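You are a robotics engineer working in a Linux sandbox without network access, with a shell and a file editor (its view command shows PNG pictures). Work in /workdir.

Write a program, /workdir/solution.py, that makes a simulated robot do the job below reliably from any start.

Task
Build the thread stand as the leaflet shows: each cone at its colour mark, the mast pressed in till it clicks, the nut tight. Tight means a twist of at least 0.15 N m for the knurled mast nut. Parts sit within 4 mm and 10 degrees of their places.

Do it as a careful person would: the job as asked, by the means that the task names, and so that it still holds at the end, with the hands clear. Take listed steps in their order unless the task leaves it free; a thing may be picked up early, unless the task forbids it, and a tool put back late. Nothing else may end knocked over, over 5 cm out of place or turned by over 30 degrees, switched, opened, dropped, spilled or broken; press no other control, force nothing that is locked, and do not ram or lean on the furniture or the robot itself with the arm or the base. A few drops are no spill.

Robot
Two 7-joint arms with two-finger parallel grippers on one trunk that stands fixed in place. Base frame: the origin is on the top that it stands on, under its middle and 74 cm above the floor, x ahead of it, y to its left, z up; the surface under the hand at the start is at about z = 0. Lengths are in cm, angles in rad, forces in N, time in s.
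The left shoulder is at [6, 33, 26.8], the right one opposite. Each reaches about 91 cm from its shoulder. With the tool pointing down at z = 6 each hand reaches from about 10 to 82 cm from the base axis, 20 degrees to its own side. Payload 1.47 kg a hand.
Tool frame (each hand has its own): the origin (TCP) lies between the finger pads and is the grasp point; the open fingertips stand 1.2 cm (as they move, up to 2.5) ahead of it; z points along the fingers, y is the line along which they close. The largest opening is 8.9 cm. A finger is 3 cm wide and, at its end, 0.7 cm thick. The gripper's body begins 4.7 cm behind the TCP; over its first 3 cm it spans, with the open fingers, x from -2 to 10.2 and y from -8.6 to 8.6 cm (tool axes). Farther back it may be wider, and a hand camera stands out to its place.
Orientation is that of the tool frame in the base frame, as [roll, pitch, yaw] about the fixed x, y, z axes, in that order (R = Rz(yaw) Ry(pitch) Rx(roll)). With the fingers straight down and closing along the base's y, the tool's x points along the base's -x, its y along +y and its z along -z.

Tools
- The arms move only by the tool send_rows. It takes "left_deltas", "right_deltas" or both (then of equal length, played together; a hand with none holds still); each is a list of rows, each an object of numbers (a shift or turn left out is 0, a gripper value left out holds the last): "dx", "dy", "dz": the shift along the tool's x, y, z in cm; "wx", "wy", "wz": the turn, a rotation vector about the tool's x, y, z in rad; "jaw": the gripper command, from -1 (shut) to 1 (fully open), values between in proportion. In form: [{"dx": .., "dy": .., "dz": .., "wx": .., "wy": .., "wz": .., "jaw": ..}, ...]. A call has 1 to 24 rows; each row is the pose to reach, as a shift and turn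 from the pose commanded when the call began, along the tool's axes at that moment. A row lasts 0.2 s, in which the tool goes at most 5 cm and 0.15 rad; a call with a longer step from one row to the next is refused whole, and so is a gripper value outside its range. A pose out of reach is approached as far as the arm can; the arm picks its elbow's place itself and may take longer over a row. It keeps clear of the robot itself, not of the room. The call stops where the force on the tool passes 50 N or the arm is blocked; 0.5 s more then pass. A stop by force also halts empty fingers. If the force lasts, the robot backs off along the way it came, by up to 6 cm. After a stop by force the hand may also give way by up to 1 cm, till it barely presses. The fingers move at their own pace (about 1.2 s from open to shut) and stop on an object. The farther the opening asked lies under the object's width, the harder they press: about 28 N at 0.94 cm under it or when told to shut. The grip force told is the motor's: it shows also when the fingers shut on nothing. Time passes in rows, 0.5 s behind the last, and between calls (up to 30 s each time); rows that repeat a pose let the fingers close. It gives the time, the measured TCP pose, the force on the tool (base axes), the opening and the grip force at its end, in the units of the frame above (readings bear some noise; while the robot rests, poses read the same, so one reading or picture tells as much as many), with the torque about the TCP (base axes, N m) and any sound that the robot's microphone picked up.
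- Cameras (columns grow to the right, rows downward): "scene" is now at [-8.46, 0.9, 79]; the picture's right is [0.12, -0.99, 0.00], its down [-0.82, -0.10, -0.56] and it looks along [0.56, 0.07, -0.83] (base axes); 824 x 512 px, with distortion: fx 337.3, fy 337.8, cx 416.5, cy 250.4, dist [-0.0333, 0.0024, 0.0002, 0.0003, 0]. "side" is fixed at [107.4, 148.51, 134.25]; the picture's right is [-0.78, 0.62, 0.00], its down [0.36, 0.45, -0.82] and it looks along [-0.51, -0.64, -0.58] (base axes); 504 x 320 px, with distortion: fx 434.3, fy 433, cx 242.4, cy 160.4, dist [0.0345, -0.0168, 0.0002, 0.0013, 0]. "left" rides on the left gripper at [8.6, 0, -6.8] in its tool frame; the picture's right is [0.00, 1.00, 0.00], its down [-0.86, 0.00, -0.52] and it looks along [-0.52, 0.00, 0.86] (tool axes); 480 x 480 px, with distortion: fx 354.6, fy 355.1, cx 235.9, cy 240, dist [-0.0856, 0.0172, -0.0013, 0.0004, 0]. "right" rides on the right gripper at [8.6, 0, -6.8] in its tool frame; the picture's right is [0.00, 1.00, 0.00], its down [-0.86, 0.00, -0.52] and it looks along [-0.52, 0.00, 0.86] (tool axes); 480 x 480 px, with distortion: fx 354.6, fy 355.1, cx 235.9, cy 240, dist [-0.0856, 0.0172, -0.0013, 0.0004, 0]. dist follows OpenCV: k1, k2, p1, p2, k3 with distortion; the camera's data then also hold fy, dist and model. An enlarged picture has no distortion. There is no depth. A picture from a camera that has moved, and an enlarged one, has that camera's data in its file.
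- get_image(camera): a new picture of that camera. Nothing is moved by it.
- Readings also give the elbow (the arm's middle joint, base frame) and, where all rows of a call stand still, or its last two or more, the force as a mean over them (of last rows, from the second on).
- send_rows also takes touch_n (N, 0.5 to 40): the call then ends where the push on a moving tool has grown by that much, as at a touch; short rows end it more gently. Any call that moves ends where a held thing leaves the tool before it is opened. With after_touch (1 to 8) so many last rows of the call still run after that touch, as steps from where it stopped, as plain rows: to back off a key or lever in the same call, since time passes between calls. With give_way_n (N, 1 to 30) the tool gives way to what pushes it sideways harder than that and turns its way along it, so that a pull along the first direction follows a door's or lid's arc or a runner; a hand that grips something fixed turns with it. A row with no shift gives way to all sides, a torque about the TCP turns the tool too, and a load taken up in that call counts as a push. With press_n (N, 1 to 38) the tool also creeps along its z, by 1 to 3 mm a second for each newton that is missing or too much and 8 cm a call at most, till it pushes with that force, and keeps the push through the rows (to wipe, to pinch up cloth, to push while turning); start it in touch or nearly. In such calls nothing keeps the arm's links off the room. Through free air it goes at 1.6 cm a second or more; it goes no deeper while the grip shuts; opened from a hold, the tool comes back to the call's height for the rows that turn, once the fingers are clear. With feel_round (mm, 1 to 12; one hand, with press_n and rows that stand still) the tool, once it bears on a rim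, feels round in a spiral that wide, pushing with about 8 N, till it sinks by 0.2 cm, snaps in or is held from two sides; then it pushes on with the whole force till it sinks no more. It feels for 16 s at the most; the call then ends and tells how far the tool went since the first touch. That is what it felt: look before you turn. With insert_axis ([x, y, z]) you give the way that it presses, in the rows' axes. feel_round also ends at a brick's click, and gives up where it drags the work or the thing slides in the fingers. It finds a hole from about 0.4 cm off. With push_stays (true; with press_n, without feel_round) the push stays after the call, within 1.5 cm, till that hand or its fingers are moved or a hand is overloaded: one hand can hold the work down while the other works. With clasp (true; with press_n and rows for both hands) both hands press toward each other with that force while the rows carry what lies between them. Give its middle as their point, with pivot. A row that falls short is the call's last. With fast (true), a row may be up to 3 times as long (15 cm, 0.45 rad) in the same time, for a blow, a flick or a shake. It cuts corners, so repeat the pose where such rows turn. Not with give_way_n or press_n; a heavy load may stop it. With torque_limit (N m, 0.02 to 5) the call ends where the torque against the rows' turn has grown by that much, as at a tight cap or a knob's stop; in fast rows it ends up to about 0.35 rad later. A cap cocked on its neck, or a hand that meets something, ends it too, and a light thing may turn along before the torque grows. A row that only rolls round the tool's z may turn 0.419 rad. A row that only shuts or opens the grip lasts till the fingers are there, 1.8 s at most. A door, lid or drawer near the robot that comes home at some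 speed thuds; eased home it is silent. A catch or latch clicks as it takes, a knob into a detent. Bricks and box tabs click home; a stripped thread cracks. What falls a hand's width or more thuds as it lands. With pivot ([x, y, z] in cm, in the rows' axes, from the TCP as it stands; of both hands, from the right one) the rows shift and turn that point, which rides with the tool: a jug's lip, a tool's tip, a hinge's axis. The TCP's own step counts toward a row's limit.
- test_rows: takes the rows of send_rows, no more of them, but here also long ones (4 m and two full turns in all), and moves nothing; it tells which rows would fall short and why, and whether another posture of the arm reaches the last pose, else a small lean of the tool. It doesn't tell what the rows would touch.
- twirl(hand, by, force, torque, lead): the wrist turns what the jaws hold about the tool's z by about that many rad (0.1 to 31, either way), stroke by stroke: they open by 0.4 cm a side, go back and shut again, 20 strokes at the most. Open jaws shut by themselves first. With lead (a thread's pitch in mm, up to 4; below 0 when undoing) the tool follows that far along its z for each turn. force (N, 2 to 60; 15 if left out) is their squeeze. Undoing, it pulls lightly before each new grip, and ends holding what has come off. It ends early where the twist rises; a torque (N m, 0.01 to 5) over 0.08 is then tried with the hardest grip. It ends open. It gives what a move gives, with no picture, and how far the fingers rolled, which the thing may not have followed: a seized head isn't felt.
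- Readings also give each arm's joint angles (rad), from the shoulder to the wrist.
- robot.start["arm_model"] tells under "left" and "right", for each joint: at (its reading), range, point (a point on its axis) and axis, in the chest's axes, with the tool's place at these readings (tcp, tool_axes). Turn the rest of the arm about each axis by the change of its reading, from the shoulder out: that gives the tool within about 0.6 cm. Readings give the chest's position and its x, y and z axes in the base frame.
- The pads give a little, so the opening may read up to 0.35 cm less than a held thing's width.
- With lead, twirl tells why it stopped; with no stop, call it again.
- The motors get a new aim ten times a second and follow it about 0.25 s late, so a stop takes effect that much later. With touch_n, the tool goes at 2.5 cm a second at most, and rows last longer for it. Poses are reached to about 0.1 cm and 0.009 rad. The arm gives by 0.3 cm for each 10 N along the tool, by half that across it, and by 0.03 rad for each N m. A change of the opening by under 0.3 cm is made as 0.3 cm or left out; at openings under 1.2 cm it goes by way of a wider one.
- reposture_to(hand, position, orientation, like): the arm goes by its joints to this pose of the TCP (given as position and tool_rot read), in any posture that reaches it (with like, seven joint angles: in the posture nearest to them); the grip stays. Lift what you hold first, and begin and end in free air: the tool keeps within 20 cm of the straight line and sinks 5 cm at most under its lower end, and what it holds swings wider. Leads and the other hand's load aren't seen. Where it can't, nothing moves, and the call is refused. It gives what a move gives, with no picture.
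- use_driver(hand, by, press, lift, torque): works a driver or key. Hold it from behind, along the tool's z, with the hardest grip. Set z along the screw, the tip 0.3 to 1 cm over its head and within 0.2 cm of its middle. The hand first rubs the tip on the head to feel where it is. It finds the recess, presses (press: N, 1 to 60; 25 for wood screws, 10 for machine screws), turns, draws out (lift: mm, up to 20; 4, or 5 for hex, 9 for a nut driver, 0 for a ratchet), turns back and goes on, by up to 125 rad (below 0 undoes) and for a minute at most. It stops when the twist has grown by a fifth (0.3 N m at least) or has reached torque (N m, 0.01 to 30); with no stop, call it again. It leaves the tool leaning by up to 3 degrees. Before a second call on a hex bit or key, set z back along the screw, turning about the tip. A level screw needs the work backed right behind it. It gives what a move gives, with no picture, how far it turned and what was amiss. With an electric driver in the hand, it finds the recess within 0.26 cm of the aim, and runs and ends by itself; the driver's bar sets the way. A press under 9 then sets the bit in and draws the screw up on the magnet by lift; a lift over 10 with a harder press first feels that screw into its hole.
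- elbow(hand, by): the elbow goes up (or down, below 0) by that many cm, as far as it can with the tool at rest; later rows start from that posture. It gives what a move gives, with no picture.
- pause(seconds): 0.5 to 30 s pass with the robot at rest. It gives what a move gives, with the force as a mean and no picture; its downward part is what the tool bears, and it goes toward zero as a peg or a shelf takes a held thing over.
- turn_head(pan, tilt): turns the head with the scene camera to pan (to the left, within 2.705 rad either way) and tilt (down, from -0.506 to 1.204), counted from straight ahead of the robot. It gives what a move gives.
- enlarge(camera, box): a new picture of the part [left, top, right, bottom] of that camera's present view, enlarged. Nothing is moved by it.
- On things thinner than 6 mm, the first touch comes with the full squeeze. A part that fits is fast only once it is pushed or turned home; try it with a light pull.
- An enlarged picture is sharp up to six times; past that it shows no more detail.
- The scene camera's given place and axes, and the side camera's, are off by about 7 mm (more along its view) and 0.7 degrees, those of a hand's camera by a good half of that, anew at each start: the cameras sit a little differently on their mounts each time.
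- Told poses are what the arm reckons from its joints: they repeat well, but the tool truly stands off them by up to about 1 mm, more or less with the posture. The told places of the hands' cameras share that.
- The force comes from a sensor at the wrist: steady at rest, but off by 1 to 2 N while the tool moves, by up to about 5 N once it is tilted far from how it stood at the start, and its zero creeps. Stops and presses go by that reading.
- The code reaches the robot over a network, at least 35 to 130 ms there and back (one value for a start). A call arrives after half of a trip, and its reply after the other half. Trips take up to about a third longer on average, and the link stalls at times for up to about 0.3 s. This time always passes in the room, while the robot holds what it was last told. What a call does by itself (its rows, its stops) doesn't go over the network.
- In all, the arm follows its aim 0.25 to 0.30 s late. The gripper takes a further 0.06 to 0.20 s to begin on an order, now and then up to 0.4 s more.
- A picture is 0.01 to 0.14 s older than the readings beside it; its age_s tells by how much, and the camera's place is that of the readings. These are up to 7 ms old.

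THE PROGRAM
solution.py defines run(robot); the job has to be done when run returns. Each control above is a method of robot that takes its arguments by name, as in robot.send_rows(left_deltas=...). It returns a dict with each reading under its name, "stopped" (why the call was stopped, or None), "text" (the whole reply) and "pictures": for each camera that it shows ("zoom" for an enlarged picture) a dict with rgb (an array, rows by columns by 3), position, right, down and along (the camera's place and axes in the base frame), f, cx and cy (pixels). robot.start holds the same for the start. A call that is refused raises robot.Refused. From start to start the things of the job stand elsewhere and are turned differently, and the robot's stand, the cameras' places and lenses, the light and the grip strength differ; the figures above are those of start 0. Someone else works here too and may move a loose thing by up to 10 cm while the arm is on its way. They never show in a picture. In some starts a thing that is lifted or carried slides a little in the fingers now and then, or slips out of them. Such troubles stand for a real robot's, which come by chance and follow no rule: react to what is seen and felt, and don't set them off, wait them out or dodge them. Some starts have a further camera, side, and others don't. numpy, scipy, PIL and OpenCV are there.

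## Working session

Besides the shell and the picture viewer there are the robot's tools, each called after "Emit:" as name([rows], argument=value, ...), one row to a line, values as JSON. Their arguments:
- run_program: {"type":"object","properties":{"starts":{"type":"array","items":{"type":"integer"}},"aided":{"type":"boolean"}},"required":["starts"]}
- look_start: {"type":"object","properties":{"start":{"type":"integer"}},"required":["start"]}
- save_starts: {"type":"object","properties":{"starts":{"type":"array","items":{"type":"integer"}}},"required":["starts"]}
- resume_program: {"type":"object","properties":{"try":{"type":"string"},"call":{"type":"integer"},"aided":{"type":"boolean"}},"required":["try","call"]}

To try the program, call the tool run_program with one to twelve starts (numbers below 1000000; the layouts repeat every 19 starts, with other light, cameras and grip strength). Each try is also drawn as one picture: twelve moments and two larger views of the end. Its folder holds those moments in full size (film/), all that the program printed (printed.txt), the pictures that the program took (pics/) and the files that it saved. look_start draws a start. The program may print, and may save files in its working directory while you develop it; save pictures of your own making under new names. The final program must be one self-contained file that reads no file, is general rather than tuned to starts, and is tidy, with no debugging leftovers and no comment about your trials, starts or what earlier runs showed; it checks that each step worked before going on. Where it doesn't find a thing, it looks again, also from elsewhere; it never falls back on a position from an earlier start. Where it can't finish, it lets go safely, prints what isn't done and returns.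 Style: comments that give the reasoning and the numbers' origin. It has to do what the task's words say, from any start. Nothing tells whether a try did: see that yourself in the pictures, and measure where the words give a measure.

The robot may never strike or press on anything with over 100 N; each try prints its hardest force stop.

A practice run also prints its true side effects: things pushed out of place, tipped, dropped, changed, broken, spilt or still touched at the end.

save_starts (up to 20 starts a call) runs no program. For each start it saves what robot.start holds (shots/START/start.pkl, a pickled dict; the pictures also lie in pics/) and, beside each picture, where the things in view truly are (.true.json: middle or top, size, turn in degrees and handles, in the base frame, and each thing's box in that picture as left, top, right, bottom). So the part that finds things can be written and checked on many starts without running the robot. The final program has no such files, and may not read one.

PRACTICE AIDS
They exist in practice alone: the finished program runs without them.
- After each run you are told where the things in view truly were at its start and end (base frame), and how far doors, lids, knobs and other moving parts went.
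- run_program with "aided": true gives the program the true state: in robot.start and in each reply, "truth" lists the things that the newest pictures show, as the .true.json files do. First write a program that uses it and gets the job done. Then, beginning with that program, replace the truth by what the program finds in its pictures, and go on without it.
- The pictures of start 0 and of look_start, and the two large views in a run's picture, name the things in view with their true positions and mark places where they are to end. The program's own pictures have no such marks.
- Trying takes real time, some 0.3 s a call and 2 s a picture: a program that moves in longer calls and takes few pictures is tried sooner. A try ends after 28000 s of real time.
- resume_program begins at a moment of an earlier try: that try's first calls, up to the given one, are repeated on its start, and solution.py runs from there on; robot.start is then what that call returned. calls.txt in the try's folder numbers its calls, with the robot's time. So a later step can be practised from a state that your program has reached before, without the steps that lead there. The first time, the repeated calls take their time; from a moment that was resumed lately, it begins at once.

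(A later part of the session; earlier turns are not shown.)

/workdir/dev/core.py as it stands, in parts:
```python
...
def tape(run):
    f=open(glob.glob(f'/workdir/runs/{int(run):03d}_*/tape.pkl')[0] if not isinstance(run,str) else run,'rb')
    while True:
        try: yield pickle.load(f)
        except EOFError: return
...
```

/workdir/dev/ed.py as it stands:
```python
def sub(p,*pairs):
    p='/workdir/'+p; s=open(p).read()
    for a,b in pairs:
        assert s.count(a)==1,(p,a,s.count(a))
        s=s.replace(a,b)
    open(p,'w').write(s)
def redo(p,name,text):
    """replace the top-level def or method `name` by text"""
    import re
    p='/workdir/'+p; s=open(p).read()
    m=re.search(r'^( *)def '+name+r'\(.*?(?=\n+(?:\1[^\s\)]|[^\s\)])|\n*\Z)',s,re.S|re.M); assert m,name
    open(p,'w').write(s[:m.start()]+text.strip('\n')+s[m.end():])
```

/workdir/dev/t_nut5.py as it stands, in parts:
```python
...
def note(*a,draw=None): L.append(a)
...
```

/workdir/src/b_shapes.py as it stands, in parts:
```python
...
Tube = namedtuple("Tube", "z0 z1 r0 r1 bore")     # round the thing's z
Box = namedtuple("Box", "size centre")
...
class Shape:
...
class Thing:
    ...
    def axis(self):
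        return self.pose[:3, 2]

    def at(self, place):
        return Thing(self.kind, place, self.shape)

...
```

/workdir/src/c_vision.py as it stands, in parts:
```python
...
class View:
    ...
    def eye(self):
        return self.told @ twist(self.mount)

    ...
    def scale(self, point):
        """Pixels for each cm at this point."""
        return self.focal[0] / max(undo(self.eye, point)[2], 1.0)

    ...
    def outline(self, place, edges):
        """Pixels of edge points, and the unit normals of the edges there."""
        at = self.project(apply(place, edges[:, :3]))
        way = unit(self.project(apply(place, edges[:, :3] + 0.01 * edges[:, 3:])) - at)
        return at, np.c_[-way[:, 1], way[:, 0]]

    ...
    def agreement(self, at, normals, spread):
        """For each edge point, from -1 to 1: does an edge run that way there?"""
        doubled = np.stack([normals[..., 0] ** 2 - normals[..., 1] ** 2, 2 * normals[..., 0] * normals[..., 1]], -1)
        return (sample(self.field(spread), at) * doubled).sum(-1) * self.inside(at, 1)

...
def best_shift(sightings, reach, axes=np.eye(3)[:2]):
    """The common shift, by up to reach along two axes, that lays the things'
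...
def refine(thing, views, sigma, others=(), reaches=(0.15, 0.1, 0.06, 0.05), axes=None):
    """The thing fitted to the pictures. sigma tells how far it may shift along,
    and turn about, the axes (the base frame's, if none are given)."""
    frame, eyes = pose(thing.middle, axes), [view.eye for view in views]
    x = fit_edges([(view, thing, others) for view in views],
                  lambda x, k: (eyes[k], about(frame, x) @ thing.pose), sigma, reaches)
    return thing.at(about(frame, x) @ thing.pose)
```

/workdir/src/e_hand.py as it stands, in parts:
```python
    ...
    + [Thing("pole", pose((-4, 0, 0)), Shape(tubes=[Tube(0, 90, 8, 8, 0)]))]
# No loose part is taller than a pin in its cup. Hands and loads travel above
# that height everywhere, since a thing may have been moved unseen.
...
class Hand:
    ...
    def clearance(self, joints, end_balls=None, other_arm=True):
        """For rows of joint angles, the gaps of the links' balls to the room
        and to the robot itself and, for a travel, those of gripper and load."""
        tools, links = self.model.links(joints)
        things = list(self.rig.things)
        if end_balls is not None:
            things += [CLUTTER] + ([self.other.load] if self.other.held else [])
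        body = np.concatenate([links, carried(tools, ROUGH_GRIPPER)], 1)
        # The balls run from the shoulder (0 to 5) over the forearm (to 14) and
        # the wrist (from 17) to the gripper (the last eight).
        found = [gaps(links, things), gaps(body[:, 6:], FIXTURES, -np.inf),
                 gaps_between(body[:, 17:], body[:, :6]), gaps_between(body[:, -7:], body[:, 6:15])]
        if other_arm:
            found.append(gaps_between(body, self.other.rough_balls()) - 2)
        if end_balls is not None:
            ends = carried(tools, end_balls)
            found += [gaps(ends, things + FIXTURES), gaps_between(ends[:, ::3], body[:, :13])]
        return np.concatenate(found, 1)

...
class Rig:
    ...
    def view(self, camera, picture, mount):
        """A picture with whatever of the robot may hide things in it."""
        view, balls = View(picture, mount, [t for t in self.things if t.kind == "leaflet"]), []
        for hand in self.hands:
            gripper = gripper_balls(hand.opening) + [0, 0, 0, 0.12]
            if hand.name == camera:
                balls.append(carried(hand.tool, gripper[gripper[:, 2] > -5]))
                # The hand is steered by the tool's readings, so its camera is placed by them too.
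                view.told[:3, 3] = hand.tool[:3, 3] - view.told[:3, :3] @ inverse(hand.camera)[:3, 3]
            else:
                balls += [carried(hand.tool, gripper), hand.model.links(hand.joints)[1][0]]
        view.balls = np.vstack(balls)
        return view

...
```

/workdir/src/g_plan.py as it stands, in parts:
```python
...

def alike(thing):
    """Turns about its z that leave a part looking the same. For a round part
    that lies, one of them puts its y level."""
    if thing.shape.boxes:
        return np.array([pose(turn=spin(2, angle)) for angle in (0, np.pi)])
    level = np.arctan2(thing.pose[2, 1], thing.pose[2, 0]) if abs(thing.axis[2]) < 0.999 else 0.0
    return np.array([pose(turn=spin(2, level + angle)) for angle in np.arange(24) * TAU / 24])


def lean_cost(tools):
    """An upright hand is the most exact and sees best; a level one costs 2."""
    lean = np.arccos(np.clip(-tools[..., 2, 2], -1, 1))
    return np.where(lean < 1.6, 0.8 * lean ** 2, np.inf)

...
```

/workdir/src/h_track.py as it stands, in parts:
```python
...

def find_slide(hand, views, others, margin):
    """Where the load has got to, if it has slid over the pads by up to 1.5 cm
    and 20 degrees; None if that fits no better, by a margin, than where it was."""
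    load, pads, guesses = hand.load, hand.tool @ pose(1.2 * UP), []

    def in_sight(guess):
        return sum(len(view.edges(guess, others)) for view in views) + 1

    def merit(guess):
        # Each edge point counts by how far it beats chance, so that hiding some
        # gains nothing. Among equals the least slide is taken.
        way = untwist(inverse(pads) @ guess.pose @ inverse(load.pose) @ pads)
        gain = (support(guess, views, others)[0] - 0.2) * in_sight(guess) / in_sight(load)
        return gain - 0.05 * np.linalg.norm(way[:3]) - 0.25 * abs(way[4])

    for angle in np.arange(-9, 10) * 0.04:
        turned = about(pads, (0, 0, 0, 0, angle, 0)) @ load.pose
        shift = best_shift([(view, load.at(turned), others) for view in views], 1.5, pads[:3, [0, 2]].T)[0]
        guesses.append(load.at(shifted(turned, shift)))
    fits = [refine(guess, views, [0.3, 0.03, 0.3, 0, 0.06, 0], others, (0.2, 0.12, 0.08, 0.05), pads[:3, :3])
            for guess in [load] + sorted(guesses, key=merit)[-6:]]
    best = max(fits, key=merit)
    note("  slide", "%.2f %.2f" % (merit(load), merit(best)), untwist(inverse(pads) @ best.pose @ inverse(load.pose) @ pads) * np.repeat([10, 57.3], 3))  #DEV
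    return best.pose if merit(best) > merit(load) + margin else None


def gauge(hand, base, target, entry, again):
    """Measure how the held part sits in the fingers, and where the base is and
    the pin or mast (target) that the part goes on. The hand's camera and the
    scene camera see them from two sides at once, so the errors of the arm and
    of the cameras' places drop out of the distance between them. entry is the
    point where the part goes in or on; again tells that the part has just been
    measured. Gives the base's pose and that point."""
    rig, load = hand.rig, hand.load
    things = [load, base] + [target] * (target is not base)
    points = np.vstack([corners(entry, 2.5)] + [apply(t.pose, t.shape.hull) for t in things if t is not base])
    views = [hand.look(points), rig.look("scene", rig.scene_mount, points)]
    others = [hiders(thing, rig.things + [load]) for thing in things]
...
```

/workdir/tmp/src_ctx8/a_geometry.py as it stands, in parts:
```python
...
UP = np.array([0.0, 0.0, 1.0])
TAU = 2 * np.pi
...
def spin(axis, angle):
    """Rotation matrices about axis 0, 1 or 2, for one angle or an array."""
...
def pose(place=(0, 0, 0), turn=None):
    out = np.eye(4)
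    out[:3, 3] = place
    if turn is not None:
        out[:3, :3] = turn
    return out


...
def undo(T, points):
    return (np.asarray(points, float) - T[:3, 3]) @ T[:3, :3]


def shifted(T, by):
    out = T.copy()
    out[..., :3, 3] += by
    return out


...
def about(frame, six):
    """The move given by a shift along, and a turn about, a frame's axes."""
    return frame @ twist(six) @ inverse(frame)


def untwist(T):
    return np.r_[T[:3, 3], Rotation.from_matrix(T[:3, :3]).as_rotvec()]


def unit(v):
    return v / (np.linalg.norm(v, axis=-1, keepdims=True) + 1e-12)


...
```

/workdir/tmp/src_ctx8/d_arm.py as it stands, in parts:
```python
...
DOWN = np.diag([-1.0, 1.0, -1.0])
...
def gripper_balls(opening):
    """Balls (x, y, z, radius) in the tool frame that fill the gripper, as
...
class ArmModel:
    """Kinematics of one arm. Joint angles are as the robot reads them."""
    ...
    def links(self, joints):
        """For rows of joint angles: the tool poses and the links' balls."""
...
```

View /workdir/tmp/m.jpg

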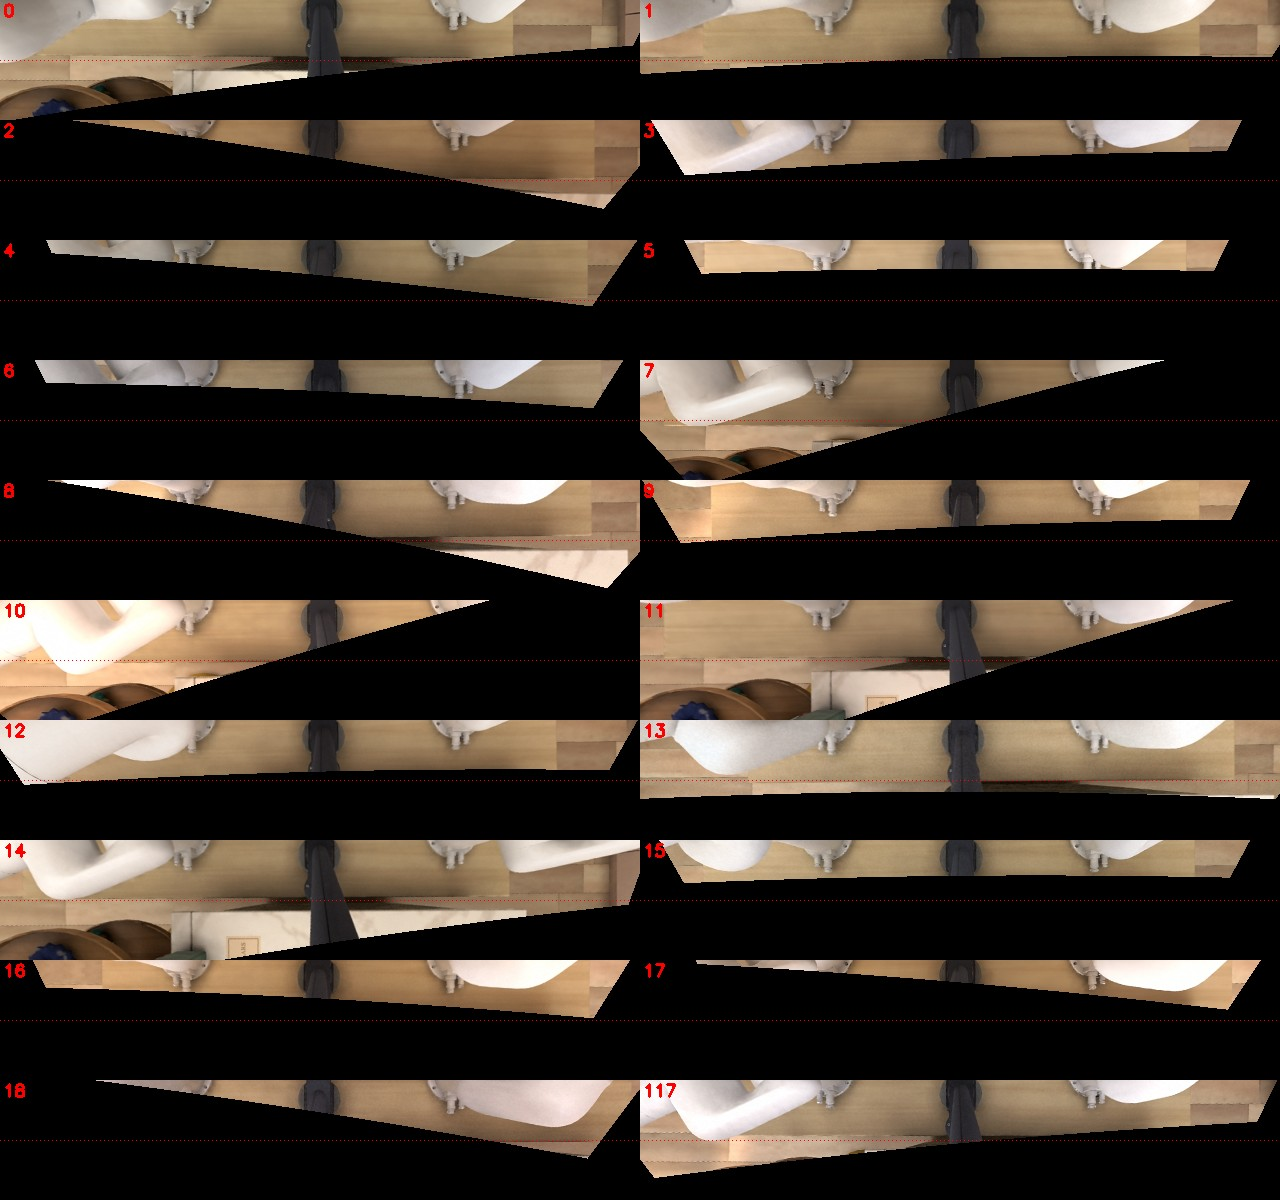

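```bash
cd /workdir && cp -r src tmp/src_ctx9 && cat > dev/t_room3.py <<'E'
exec(open('/workdir/dev/core.py').read())
allB={'left':[],'right':[]}
for path in sorted(glob.glob('/workdir/runs/0[123]*/tape.pkl')):
    if int(path.split('/')[3][:3]) not in (17,19,21,22,24,26,29,30): continue
    T=[e for e in tape(path) if e[0]!='state' and not isinstance(e[2],str) and 'time_s' in e[2]]
    for name in ('left','right'):
        m=ArmModel(T[0][2],name); Q=np.array([e[2][name+'_joint angles'] for e in T]); Q=np.vstack([np.linspace(a,b,6) for a,b in zip(Q,Q[1:]) if abs(a-b).max()>.01]); allB[name].append(m.links(Q)[1].reshape(-1,4))
B=np.vstack(allB['left']); d=np.hypot(B[:,0]+36.7,B[:,1]-45.7)-B[:,3]
for lo,hi in ((0,30),(30,35),(35,40),(40,45),(45,50),(50,55),(55,70)):
    k=(B[:,2]>=lo)&(B[:,2]<hi); i=np.flatnonzero(k)[d[k].argmin()]; j=np.flatnonzero(k)[(B[k,0]-B[k,3]).argmin()]; print(lo,hi,'%.1f'%d[i],B[i],'| rearmost',B[j])
B=np.vstack(allB['right'])
for lo,hi in ((0,30),(30,35),(35,40),(40,45),(45,50)):
    k=(B[:,2]>=lo)&(B[:,2]<hi); j=np.flatnonzero(k)[(B[k,0]-B[k,3]).argmin()]; print(lo,hi,'right rearmost',B[j])
E
OMP_NUM_THREADS=1 python3 dev/t_room3.py; cat dev/t_gn3.py; sed -n 1,95p src/b_shapes.py
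```

```text
0 30 29.8 [-2.6  35.46 29.27  5.8 ] | rearmost [-2.98 33.43 29.11  5.8 ]
30 35 24.1 [-7.85 49.74 34.43  5.  ] | rearmost [-7.85 49.74 34.43  5.  ]
35 40 23.8 [-7.94 47.97 37.37  5.  ] | rearmost [-9.01 55.49 39.26  5.5 ]
40 45 20.0 [-12.25  50.78  43.72   5.  ] | rearmost [-12.25  50.78  43.72   5.  ]
45 50 17.5 [-14.36  43.02  47.31   5.  ] | rearmost [-14.36  43.02  47.31   5.  ]
50 55 18.5 [-13.48  49.27  54.32   5.  ] | rearmost [-13.6   54.18  50.7    5.  ]
55 70 18.5 [-13.31  48.19  55.03   5.  ] | rearmost [-13.31  48.19  55.03   5.  ]
0 30 right rearmost [ -6.01 -39.51  28.26   6.2 ]
30 35 right rearmost [ -7.97 -50.24  32.98   5.  ]
35 40 right rearmost [ -9.83 -43.7   39.65   5.  ]
40 45 right rearmost [-12.44 -49.74  44.55   5.  ]
45 50 right rearmost [-14.7  -37.02  47.81   5.5 ]
exec(open('/workdir/dev/t_gn2.py').read().split("if __name__")[0])
class H: pass
def polish(t,views,others,pads):
    eyes=[v.eye for v in views]
    x=fit_edges([(v,t,others) for v in views],lambda x,k:(eyes[k],about(pads,x)@t.pose),np.r_[0.15,0.08,0.15,0.02,0.04,0.01],(0.25,0.15,0.1,0.06,0.05))
    return t.at(about(pads,x)@t.pose)
def solve(load,tool,views,others):
    h=H(); h.load=load; h.tool=tool; pads=tool@pose(1.2*UP)
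    slid=find_slide(h,views,others,0); slid=load if slid is None else load.at(slid)
    return polish(slid,views,others,pads)
rng=np.random.default_rng(1); G=gauges(); part=int(sys.argv[1]); bad=tot=0; T0=time.time()
for n,(name,load,tool,views,others) in enumerate(G):
    X=[np.r_[rng.uniform(-1,1)*a,0,rng.uniform(-1,1)*a,0,rng.uniform(-1,1)*b,0] for a,b in((.15,.03),(.5,.12),(.9,.25),(.9,.25))]
    if n%2!=part or name[-2:] in('f2','f3'): continue
    pads=tool@pose(1.2*UP); ref=solve(load,tool,views,others); res=[]
    for x in X:
        t=solve(ref.at(about(pads,x)@ref.pose),tool,views,others)
        d=t.pose[:3,3]-ref.pose[:3,3]; e=np.hypot(*d[:2]); ok=e<.15 and abs(d[2])<.3; bad+=not ok; tot+=1
        res.append('%s%.1f/%.1f/%.0f(%.2f)'%('' if ok else '!',10*e,10*d[2],np.degrees(angle_between(t.axis,ref.axis)),support(t,views,others)[0]))
    print(name,load.kind,'ref',(untwist(inverse(pads)@ref.pose@inverse(load.pose)@pads)*np.repeat([10,57.3],3))[[0,2,4]].round(1),'%.2f'%support(ref,views,others)[0],*res,flush=True)
print('bad',bad,'of',tot,'time',time.time()-T0)


# ---------------------------------------------------------------------------
# The things of the job, as tubes and boxes. One description serves to find a
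# thing in a picture, to tell what hides it, and to keep the hands off it.
# ---------------------------------------------------------------------------

Tube = namedtuple("Tube", "z0 z1 r0 r1 bore")     # round the thing's z
Box = namedtuple("Box", "size centre")
AROUND = spin(2, np.arange(8) * TAU / 8)[:, 0]     # eight level directions
CUBE = np.array(list(itertools.product((-1, 1), repeat=3)))
EDGE_STEP = 0.22       # spacing of the points that stand for an edge


def circle(radius, centre):
    a = np.linspace(0, TAU, int(np.clip(TAU * radius / EDGE_STEP, 16, 48)), endpoint=False)
    return np.c_[centre + radius * np.c_[np.cos(a), np.sin(a), 0 * a], -np.sin(a), np.cos(a), 0 * a]


def line(p, q):
    """Points along an edge, each with the edge's direction. The ends are left
    out, where a picture blurs one edge into the next."""
    p, q = np.array(p, float), np.array(q, float)
    count = int(np.clip(np.linalg.norm(q - p) / EDGE_STEP, 2, 28))
    share = (np.arange(count)[:, None] + 1) / (count + 1)
    return np.c_[p + share * (q - p), np.tile(unit(q - p), (count, 1))]


def rectangle(size, centre):
    c = [np.add(centre, [sx * size[0] / 2, sy * size[1] / 2, 0]) for sx, sy in ((1, 1), (-1, 1), (-1, -1), (1, -1))]
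    return np.vstack([line(c[i - 1], c[i]) for i in range(4)])


class Shape:
    def __init__(self, colour="", tubes=(), boxes=(), marks=(), coloured=1):
        """The first so many boxes or tubes have the colour; marks are further edges."""
        self.colour, self.tubes, self.boxes = colour, tubes, boxes
        edges, fill, hull = list(marks), [], []
        for b in boxes:
            ends = b.centre + CUBE * np.divide(b.size, 2)
            hull.append(ends)
            edges += [line(ends[i], ends[j]) for i, j in itertools.combinations(range(8), 2)
                      if (CUBE[i] != CUBE[j]).sum() == 1]
            ticks = [np.linspace(0.8 - side / 2, side / 2 - 0.8, min(int(side / 1.5), 7)) if side > 3 else [0]
                     for side in b.size]
            fill.append(np.array(list(itertools.product(*ticks))) + b.centre)
        for t in tubes:
            for z, r in ((t.z0, t.r0), (t.z1, t.r1)):
                edges += [circle(v, (0, 0, z)) for v in (r, t.bore) if v]
                hull.append(circle(r, (0, 0, z))[:, :3])
            levels = np.linspace(0, 1, int(t.z1 - t.z0) // 2 + 3)[1:-1]
            fill.append(np.vstack([(t.z0 + share * (t.z1 - t.z0)) * UP + 0.75 * (t.r0 + share * (t.r1 - t.r0)) * AROUND
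                                   for share in levels]))
        self.fixed_edges = np.vstack(edges)
        self.hull = np.vstack(hull or [self.fixed_edges[:, :3]])
        self.middle = (self.hull.min(0) + self.hull.max(0)) / 2
        self.radius = np.linalg.norm(self.hull - self.middle, axis=1).max()
        self.core = np.vstack(fill[:coloured] or [self.hull])       # points that show the colour from any side
        flanks = [np.linspace(t.r0 * out + t.z0 * UP, t.r1 * out + t.z1 * UP, 9) for t in tubes for out in AROUND]
        points = np.vstack([self.hull, self.fixed_edges[:, :3], *flanks])
        self.points = points[np.unique(np.round(points / 0.7), axis=0, return_index=True)[1]]

    def distance(self, points):
        """Signed distance of points, given in the shape's frame."""
        x, y, z = points[..., 0], points[..., 1], points[..., 2]
        best = np.full(z.shape, np.inf)
        r = np.hypot(x, y) if self.tubes else None
        for t in self.tubes:
            side = r - np.interp(z, (t.z0, t.z1), (t.r0, t.r1))
            if t.bore:
                side = np.maximum(side, t.bore - r)
            end = np.maximum(t.z0 - z, z - t.z1)
            best = np.minimum(best, np.where((side > 0) & (end > 0), np.hypot(side, end), np.maximum(side, end)))
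        for b in self.boxes:
            dx, dy, dz = (abs(v - c) - s / 2 for v, c, s in zip((x, y, z), b.centre, b.size))
            outside = np.sqrt(np.maximum(dx, 0) ** 2 + np.maximum(dy, 0) ** 2 + np.maximum(dz, 0) ** 2)
            best = np.minimum(best, outside + np.minimum(np.maximum(np.maximum(dx, dy), dz), 0))
        return best

    def hides(self, points, eye, margin):
        """Which points lie behind the shape, swollen by margin, for this eye."""
        rays = unit(eye - points)
        nearest = ((self.middle - points) * rays).sum(1)
        miss = np.linalg.norm(points + nearest[:, None] * rays - self.middle, axis=1)
        half = np.sqrt(np.maximum((self.radius + abs(margin)) ** 2 - miss ** 2, 0))
        at, end = np.maximum(nearest - half, 0.03), nearest + half
        hidden, going = np.zeros(len(points), bool), np.flatnonzero((half > 0) & (end > 0))
        while len(going):
            gap = self.distance(points[going] + at[going, None] * rays[going]) - margin
            hidden[going] = gap < 0
            at[going] += np.maximum(gap, 0.1)
            going = going[(gap >= 0) & (at[going] < end[going])]
        return hidden

    def edges(self, eye):
```

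```bash
cd /workdir && cat > tmp/e1.py <<'E'
exec(open('/workdir/dev/ed.py').read())
sub('src/e_hand.py',
("""# No loose part is taller""","""# The shop's furniture comes up to the table's rear edge, where an elbow that
# swings back would meet it: a round gift stand on the left and a counter with
# a ledge. Both were measured in pictures of the turned head.
FURNITURE = [Thing("gift stand", pose((-36.7, 45.7, 0)), Shape(tubes=[Tube(0, 42, 23, 23, 0)])),
             Thing("counter", pose((-42, 0, 0)), Shape(boxes=[Box((60, 80, 22), (0, -12, 11)),
                                                              Box((60, 16, 32), (0, 20, 16))]))]
# No loose part is taller"""),
("things = list(self.rig.things)\n","things = self.rig.things + FURNITURE\n"),
("""            gripper = gripper_balls(hand.opening) + [0, 0, 0, 0.12]
""","""            # The fingers' corners stand out of their balls by 0.12 cm, the body's by 0.5.
            gripper = gripper_balls(hand.opening)
            gripper[:, 3] += np.where(gripper[:, 2] > -5, 0.12, 0.5)
"""))
redo('src/g_plan.py','alike','''
def alike(thing):
    """Turns about its z that leave a part looking the same. For a round part
    that lies, one of them puts its y level. Either end of a lying pin may
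    become its top."""
    if thing.shape.boxes:
        return np.array([pose(turn=spin(2, angle)) for angle in (0, np.pi)])
    level = np.arctan2(thing.pose[2, 1], thing.pose[2, 0]) if abs(thing.axis[2]) < 0.999 else 0.0
    turns = np.array([pose(turn=spin(2, level + angle)) for angle in np.arange(24) * TAU / 24])
    if thing.kind == "pin" and abs(thing.axis[2]) < 0.7:
        return np.vstack([turns, turns @ pose(2 * thing.shape.middle, DOWN)])
    return turns
''')
redo('src/h_track.py','find_slide','''
def find_slide(hand, views, others, margin):
    """Where the load has got to, if it has slid over the pads by up to 1.5 cm
    and 20 degrees; None if that fits no better, by a margin, than where it was."""
    load, pads, guesses = hand.load, hand.tool @ pose(1.2 * UP), []

    def fitted(guess):
        return refine(guess, views, [0.3, 0.03, 0.3, 0, 0.06, 0], others, (0.2, 0.12, 0.08, 0.05), pads[:3, :3])

    def scores(guess):
        # Each bit of an edge counts by its length in the picture and by how far
        # it beats chance, so that hiding or foreshortening some gains nothing.
        for view in views:
            edges = view.edges(guess, others)
            lengths = np.linalg.norm(np.cross(unit(edges[:, :3] - undo(guess.pose, view.eye[:3, 3])), edges[:, 3:]), axis=1)
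            agreed = view.agreement(*view.outline(guess.pose, edges), 0.03 * view.scale(guess.middle)) if len(edges) else 0
            yield ((agreed - 0.2) * lengths).sum(), lengths.sum()

    unmoved = fitted(load)
    before, seen = np.transpose(list(scores(unmoved)))

    def merit(guess):
        # The true pose is the better one in both pictures, so a loss in one of
        # them weighs threefold. Among equals the least slide is taken.
        gains = np.array([score for score, _ in scores(guess)]) - before
        way = untwist(inverse(pads) @ guess.pose @ inverse(load.pose) @ pads)
        return np.minimum(gains, 3 * gains).sum() / (seen.sum() + 1) - 0.05 * np.linalg.norm(way[:3]) - 0.25 * abs(way[4])

    for angle in np.arange(-9, 10) * 0.04:
        turned = about(pads, (0, 0, 0, 0, angle, 0)) @ load.pose
        shift = best_shift([(view, load.at(turned), others) for view in views], 1.5, pads[:3, [0, 2]].T)[0]
        guesses.append(load.at(shifted(turned, shift)))
    fits = [unmoved] + [fitted(guess) for guess in sorted(guesses, key=merit)[-6:]]
    best = max(fits, key=merit)
    note("  slide", "%.2f %.2f" % (merit(load), merit(best)), untwist(inverse(pads) @ best.pose @ inverse(load.pose) @ pads) * np.repeat([10, 57.3], 3), "far %.2f" % max([merit(f) - merit(unmoved) for f in fits if np.linalg.norm(f.pose[:3, 3] - unmoved.pose[:3, 3]) > 0.3], default=-9))  #DEV
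    return best.pose if merit(best) > merit(load) + margin else None
''')
E
python3 tmp/e1.py; grep -n "lru_cache" -A1 src/*.py | grep def; OMP_NUM_THREADS=1 python3 dev/t_118.py | grep slide; (OMP_NUM_THREADS=1 python3 dev/t_gn3.py 0 > tmp/g0.txt 2>&1 &  OMP_NUM_THREADS=1 python3 dev/t_gn3.py 1 > tmp/g1.txt 2>&1; wait); cat tmp/g0.txt tmp/g1.txt
```

```text
src/g_plan.py-32-def grasps(kind):
  slide -0.07 -0.00 [-0.31 -0.05  0.46  0.    0.09  0.  ] far -0.44
  slide -0.01 -0.00 [-0.27 -0.02  0.27 -0.   -0.15 -0.  ] far -0.14
  slide 0.02 -0.00 [ 0.07 -0.03  0.35 -0.    0.05 -0.  ] far -0.42
  slide -0.03 -0.00 [-0.21  0.02  0.08 -0.   -0.28  0.  ] far -0.24
  slide 0.02 -0.00 [-0.09 -0.14  0.36 -0.    0.63 -0.  ] far -0.34
  slide -0.08 -0.00 [-0.31  0.05 -0.01 -0.   -0.74 -0.  ] far -0.11
  slide -0.07 -0.00 [-0.18 -0.09  0.55  0.   -0.06  0.  ] far -0.37
  slide -0.02 0.12 [-14.23   0.05  10.51   0.     7.91  -0.  ] far 0.12
start37 1f1 pin ref [ 0.  -0.3 -0.2] 0.77 0.0/-0.0/0(0.77) 0.0/0.0/0(0.77) 0.0/0.0/0(0.77) 0.0/0.0/0(0.77)
start37 3f1 pin ref [-0.1 -0.2 -0.5] 0.78 1.3/0.0/1(0.77) 0.0/-0.0/0(0.78) 0.4/0.8/0(0.74) 1.3/0.0/1(0.77)
start37 5f1 saucer ref [ 0.5 -0.3  0.1] 0.74 0.0/0.0/0(0.74) 0.0/0.0/0(0.74) 0.0/0.0/0(0.74) 0.0/0.0/0(0.74)
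start37 12f1 holder ref [ 0.3 -0.6  0.7] 0.86 0.0/-0.0/0(0.86) 0.0/-0.0/0(0.86) 0.0/-0.0/0(0.86) 0.0/-0.0/0(0.86)
start37 15f1 teal ref [ 0.2 -0.3 -0.3] 0.81 0.0/0.0/0(0.81) 0.0/0.0/0(0.81) 0.0/0.0/0(0.81) 0.0/-0.0/0(0.81)
start37 17f1 mast ref [-0.3  0.5  0.2] 0.57 0.0/-0.0/0(0.57) 0.0/-0.0/0(0.57) 0.0/-0.0/0(0.57) 0.0/-0.0/0(0.57)
start28 1f1 pin ref [0.  0.1 0.3] 0.55 1.1/-0.0/1(0.56) 1.1/-0.0/1(0.55) 1.1/-0.0/1(0.56) 1.1/-0.0/1(0.56)
start28 3f1 pin ref [ 0.3 -0.2  0.3] 0.71 1.2/-0.0/1(0.71) 0.0/0.0/0(0.71) 0.0/0.0/0(0.71) 0.0/0.0/0(0.71)
start28 5f1 saucer ref [ 0.3 -0.2 -0.4] 0.75 0.0/0.0/0(0.75) 0.0/-0.0/0(0.75) 0.0/-0.0/0(0.75) 0.0/-0.0/0(0.75)
start28 9f1 holder ref [ 0.2 -0.4 -0.1] 0.86 0.0/0.0/0(0.86) 0.0/-0.0/0(0.86) 0.0/-0.0/0(0.86) 0.0/0.0/0(0.86)
start28 13f1 red ref [-0.   0.1 -0.1] 0.80 0.0/-0.0/0(0.80) 0.0/-0.0/0(0.80) 0.0/0.0/0(0.80) 0.0/-0.0/0(0.80)
start28 15f1 teal ref [0.  0.  0.1] 0.77 0.0/-0.0/0(0.77) 0.0/-0.0/0(0.77) 0.0/-0.0/0(0.77) 0.0/-0.0/0(0.77)
start28 17f1 mast ref [-1.2  1.2  0.2] 0.73 0.0/0.0/0(0.73) 0.0/0.0/0(0.73) 0.0/0.0/0(0.73) 0.1/0.1/0(0.72)
start28 19f1 nut ref [0.6 0.  0.3] 0.66 0.1/0.0/0(0.67) 0.1/0.0/0(0.67) 0.1/0.0/0(0.66) 0.1/0.0/0(0.67)
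start116 2f1 pin ref [ 0.4 -0.2 -0.4] 0.72 0.0/0.0/0(0.72) 0.0/0.0/0(0.72) 0.0/0.0/0(0.72) 0.0/0.0/0(0.72)
start116 4f1 pin ref [ 0.8 -0.4 -0.2] 0.50 0.0/0.0/0(0.50) 0.1/0.3/1(0.53) 0.0/0.0/0(0.50) 0.0/0.0/0(0.50)
start116 8f1 saucer ref [ 0.   0.5 -0.1] 0.74 0.0/-0.0/0(0.74) 0.0/-0.0/0(0.74) 0.0/-0.0/0(0.74) 0.0/-0.0/0(0.74)
start116 12f1 holder ref [ 0.2 -0.2  0.3] 0.86 0.0/-0.0/0(0.86) 0.1/-0.0/0(0.86) 0.0/-0.0/0(0.86) 0.1/-0.0/0(0.86)
start116 14f1 yellow ref [-1.6 -8.7 12.5] 0.84 0.0/0.0/0(0.84) 0.0/0.0/0(0.84) 0.0/0.0/0(0.84) 0.0/0.0/0(0.84)
start116 16f1 pink ref [ 0.2 -0.4  0.1] 0.82 0.0/0.0/0(0.82) 0.0/-0.0/0(0.82) 0.0/0.0/0(0.82) 0.0/0.0/0(0.82)
start116 18f1 guide ref [ 0.1 -0.2 -0.1] 0.80 0.0/0.0/0(0.80) 0.0/0.0/0(0.80) 0.0/0.0/0(0.80) 0.0/0.0/0(0.80)
start120 1f1 pin ref [-0.1  0.5 -0.2] 0.70 0.0/-0.0/0(0.70) 0.0/-0.0/0(0.70) 0.0/0.0/0(0.70) 0.0/0.0/0(0.70)
start120 3f1 pin ref [ 0.1 -0.2 -0.3] 0.60 0.0/0.0/0(0.59) 0.5/0.9/1(0.62) 0.0/-0.0/0(0.60) 0.0/0.0/0(0.59)
start120 5f1 saucer ref [ 0.2 -0.6  0.2] 0.76 0.0/0.0/0(0.76) 0.0/0.0/0(0.76) 0.0/0.0/0(0.76) 0.0/0.0/0(0.76)
start120 9f1 holder ref [ 0.2 -0.4 -0.4] 0.85 0.0/0.0/0(0.85) 0.0/0.0/0(0.85) 0.0/0.0/0(0.85) 0.0/0.0/0(0.85)
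start120 13f1 red ref [ 0.4 -0.3  0. ] 0.77 0.0/-0.0/0(0.77) 0.0/-0.0/0(0.77) 0.0/-0.0/0(0.77) 0.0/-0.0/0(0.77)
start120 15f1 teal ref [ 0.5  0.8 -0.2] 0.83 0.0/0.0/0(0.83) 0.0/0.0/0(0.83) 0.0/-0.0/0(0.83) 0.0/-0.0/0(0.83)
start120 17f1 mast ref [-0.4  0.2 -0.1] 0.73 0.6/0.2/0(0.74) 0.6/0.2/0(0.75) 0.6/0.2/0(0.74) 0.6/0.2/0(0.74)
start120 19f1 nut ref [-0.6  0.6  0.6] 0.71 0.0/0.0/0(0.71) !1.3/-4.0/11(0.55) !3.1/1.6/7(0.65) 0.0/-0.0/0(0.71)
start120 19f7 nut ref [ 0.1 -2.  -2.6] 0.66 0.1/-0.1/1(0.66) 0.0/0.0/0(0.66) 0.9/0.2/2(0.66) 0.9/0.2/2(0.66)
bad 2 of 120 time 236.23388767242432
start37 2f1 pin ref [-0.1 -0.1 -0.6] 0.78 0.0/0.0/0(0.78) 0.0/0.0/0(0.78) 0.0/0.0/0(0.78) 0.0/0.0/0(0.78)
start37 4f1 pin ref [ 0.2 -0.3 -0.6] 0.79 0.0/0.0/0(0.79) 0.0/0.0/0(0.79) 0.0/0.0/0(0.79) 0.0/0.0/0(0.79)
start37 8f1 saucer ref [ 0.6 -0.3 -0.2] 0.69 0.0/0.0/0(0.69) 0.0/-0.0/0(0.69) 0.0/-0.0/0(0.69) 0.0/0.0/0(0.69)
start37 14f1 yellow ref [ 0.4 -0.1  0.1] 0.81 0.0/0.0/0(0.81) 0.0/-0.0/0(0.81) 0.0/0.0/0(0.81) 0.0/0.0/0(0.81)
start37 16f1 pink ref [ 0.1 -0.4 -0.1] 0.79 0.0/0.0/0(0.79) 0.0/-0.0/0(0.79) 0.0/-0.0/0(0.79) 0.0/0.0/0(0.79)
start37 18f1 guide ref [ 0.6 -0.7 -0.1] 0.91 0.0/0.0/0(0.90) 0.0/0.0/0(0.90) 0.0/0.0/0(0.90) 0.0/0.0/0(0.90)
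start28 2f1 pin ref [0.  0.2 0.4] 0.63 0.0/-0.0/0(0.63) 0.9/0.8/1(0.63) 0.9/0.8/1(0.63) 0.0/-0.0/0(0.63)
start28 4f1 pin ref [ 0.  -0.2  0.3] 0.69 0.0/0.0/0(0.69) 0.4/0.9/0(0.66) 0.0/0.0/0(0.69) 0.0/0.0/0(0.69)
start28 8f1 saucer ref [-0.4  0.7  0.1] 0.80 0.0/0.0/0(0.80) 0.0/0.0/0(0.80) 0.0/0.0/0(0.80) 0.0/0.0/0(0.80)
start28 12f1 holder ref [-0.1 -0.4  0.3] 0.82 0.1/-0.0/0(0.81) 0.1/-0.0/0(0.81) 0.1/-0.0/0(0.81) 0.1/-0.0/0(0.81)
start28 14f1 yellow ref [-0.2  0.7 -0. ] 0.73 0.0/-0.0/0(0.73) 0.0/-0.0/0(0.73) 0.0/-0.0/0(0.73) 0.0/-0.0/0(0.73)
start28 16f1 pink ref [ 0.6 -0.1 -0.1] 0.70 0.0/-0.0/0(0.70) 0.0/-0.0/0(0.70) 0.0/-0.0/0(0.70) 0.0/-0.0/0(0.70)
start28 18f1 guide ref [-0.1  0.2 -0.2] 0.79 0.0/-0.0/0(0.79) 0.0/-0.0/0(0.79) 0.0/-0.0/0(0.79) 0.0/-0.0/0(0.79)
start116 1f1 pin ref [ 0.1 -0.3 -0.4] 0.71 0.0/0.0/0(0.71) 0.0/0.0/0(0.71) 0.2/0.8/1(0.71) 0.0/0.0/0(0.71)
start116 3f1 pin ref [-0.2 -0.1 -0.5] 0.65 0.0/-0.0/0(0.65) 0.0/0.0/0(0.65) 0.0/-0.0/0(0.65) 0.0/0.0/0(0.65)
start116 5f1 saucer ref [ 0.1 -0.4 -0.2] 0.70 0.0/-0.0/0(0.70) 0.0/-0.0/0(0.70) 0.0/0.0/0(0.70) 0.0/0.0/0(0.70)
start116 9f1 holder ref [ 0.3 -0.4 -0.1] 0.84 0.0/0.0/0(0.84) 0.0/0.0/0(0.84) 0.0/0.0/0(0.84) 0.0/0.0/0(0.84)
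start116 13f1 red ref [ 0.1 -0.4  0. ] 0.74 0.0/-0.0/0(0.74) 0.0/-0.0/0(0.74) 0.0/-0.0/0(0.74) 0.0/0.0/0(0.74)
start116 15f1 teal ref [ 0.1 -0.3 -0.1] 0.82 0.0/-0.0/0(0.82) 0.0/0.0/0(0.82) 0.0/-0.0/0(0.82) 0.0/0.0/0(0.82)
start116 17f1 mast ref [-1.4  1.4 -0. ] 0.71 0.0/-0.0/0(0.71) 0.0/-0.0/0(0.71) 0.0/-0.0/0(0.71) 0.0/-0.0/0(0.71)
start116 19f1 nut ref [ 0.  -0.1  0.3] 0.74 0.0/-0.0/0(0.74) 0.0/0.0/0(0.74) 0.0/0.0/0(0.74) 0.0/0.0/0(0.74)
start120 2f1 pin ref [-0.3 -0.4 -0.3] 0.75 0.0/0.0/0(0.75) 0.0/0.0/0(0.75) 0.0/-0.0/0(0.75) 0.0/-0.0/0(0.75)
start120 4f1 pin ref [-0.6  0.1 -0.1] 0.60 0.0/-0.0/0(0.60) 0.0/-0.0/0(0.60) 0.0/-0.0/0(0.60) 0.0/-0.0/0(0.60)
start120 8f1 saucer ref [-0.1 -0.5  0.5] 0.74 0.0/-0.0/0(0.74) 0.0/-0.0/0(0.74) 0.0/0.0/0(0.74) 0.0/-0.0/0(0.74)
start120 12f1 holder ref [-0.2 -0.3  0.1] 0.86 0.0/0.0/0(0.86) 0.0/0.0/0(0.86) 0.0/0.0/0(0.86) 0.0/0.0/0(0.86)
start120 14f1 yellow ref [ 0.3 -0.2 -0. ] 0.82 0.0/-0.0/0(0.82) 0.0/0.0/0(0.82) 0.0/0.0/0(0.82) 0.0/-0.0/0(0.82)
start120 16f1 pink ref [-0.1 -0.2  0.3] 0.81 0.0/-0.0/0(0.81) 0.0/-0.0/0(0.81) 0.0/-0.0/0(0.81) 0.0/-0.0/0(0.81)
start120 18f1 guide ref [-0.  -0.   0.1] 0.79 0.0/0.0/0(0.79) 0.0/0.0/0(0.79) 0.0/0.0/0(0.79) 0.0/0.0/0(0.79)
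start120 19f5 nut ref [-0.2  3.8 -1. ] 0.76 0.3/-0.1/1(0.75) !1.8/-6.5/5(0.64) 0.3/-0.1/1(0.75) 0.3/-0.2/1(0.75)
bad 1 of 116 time 225.04293394088745
```

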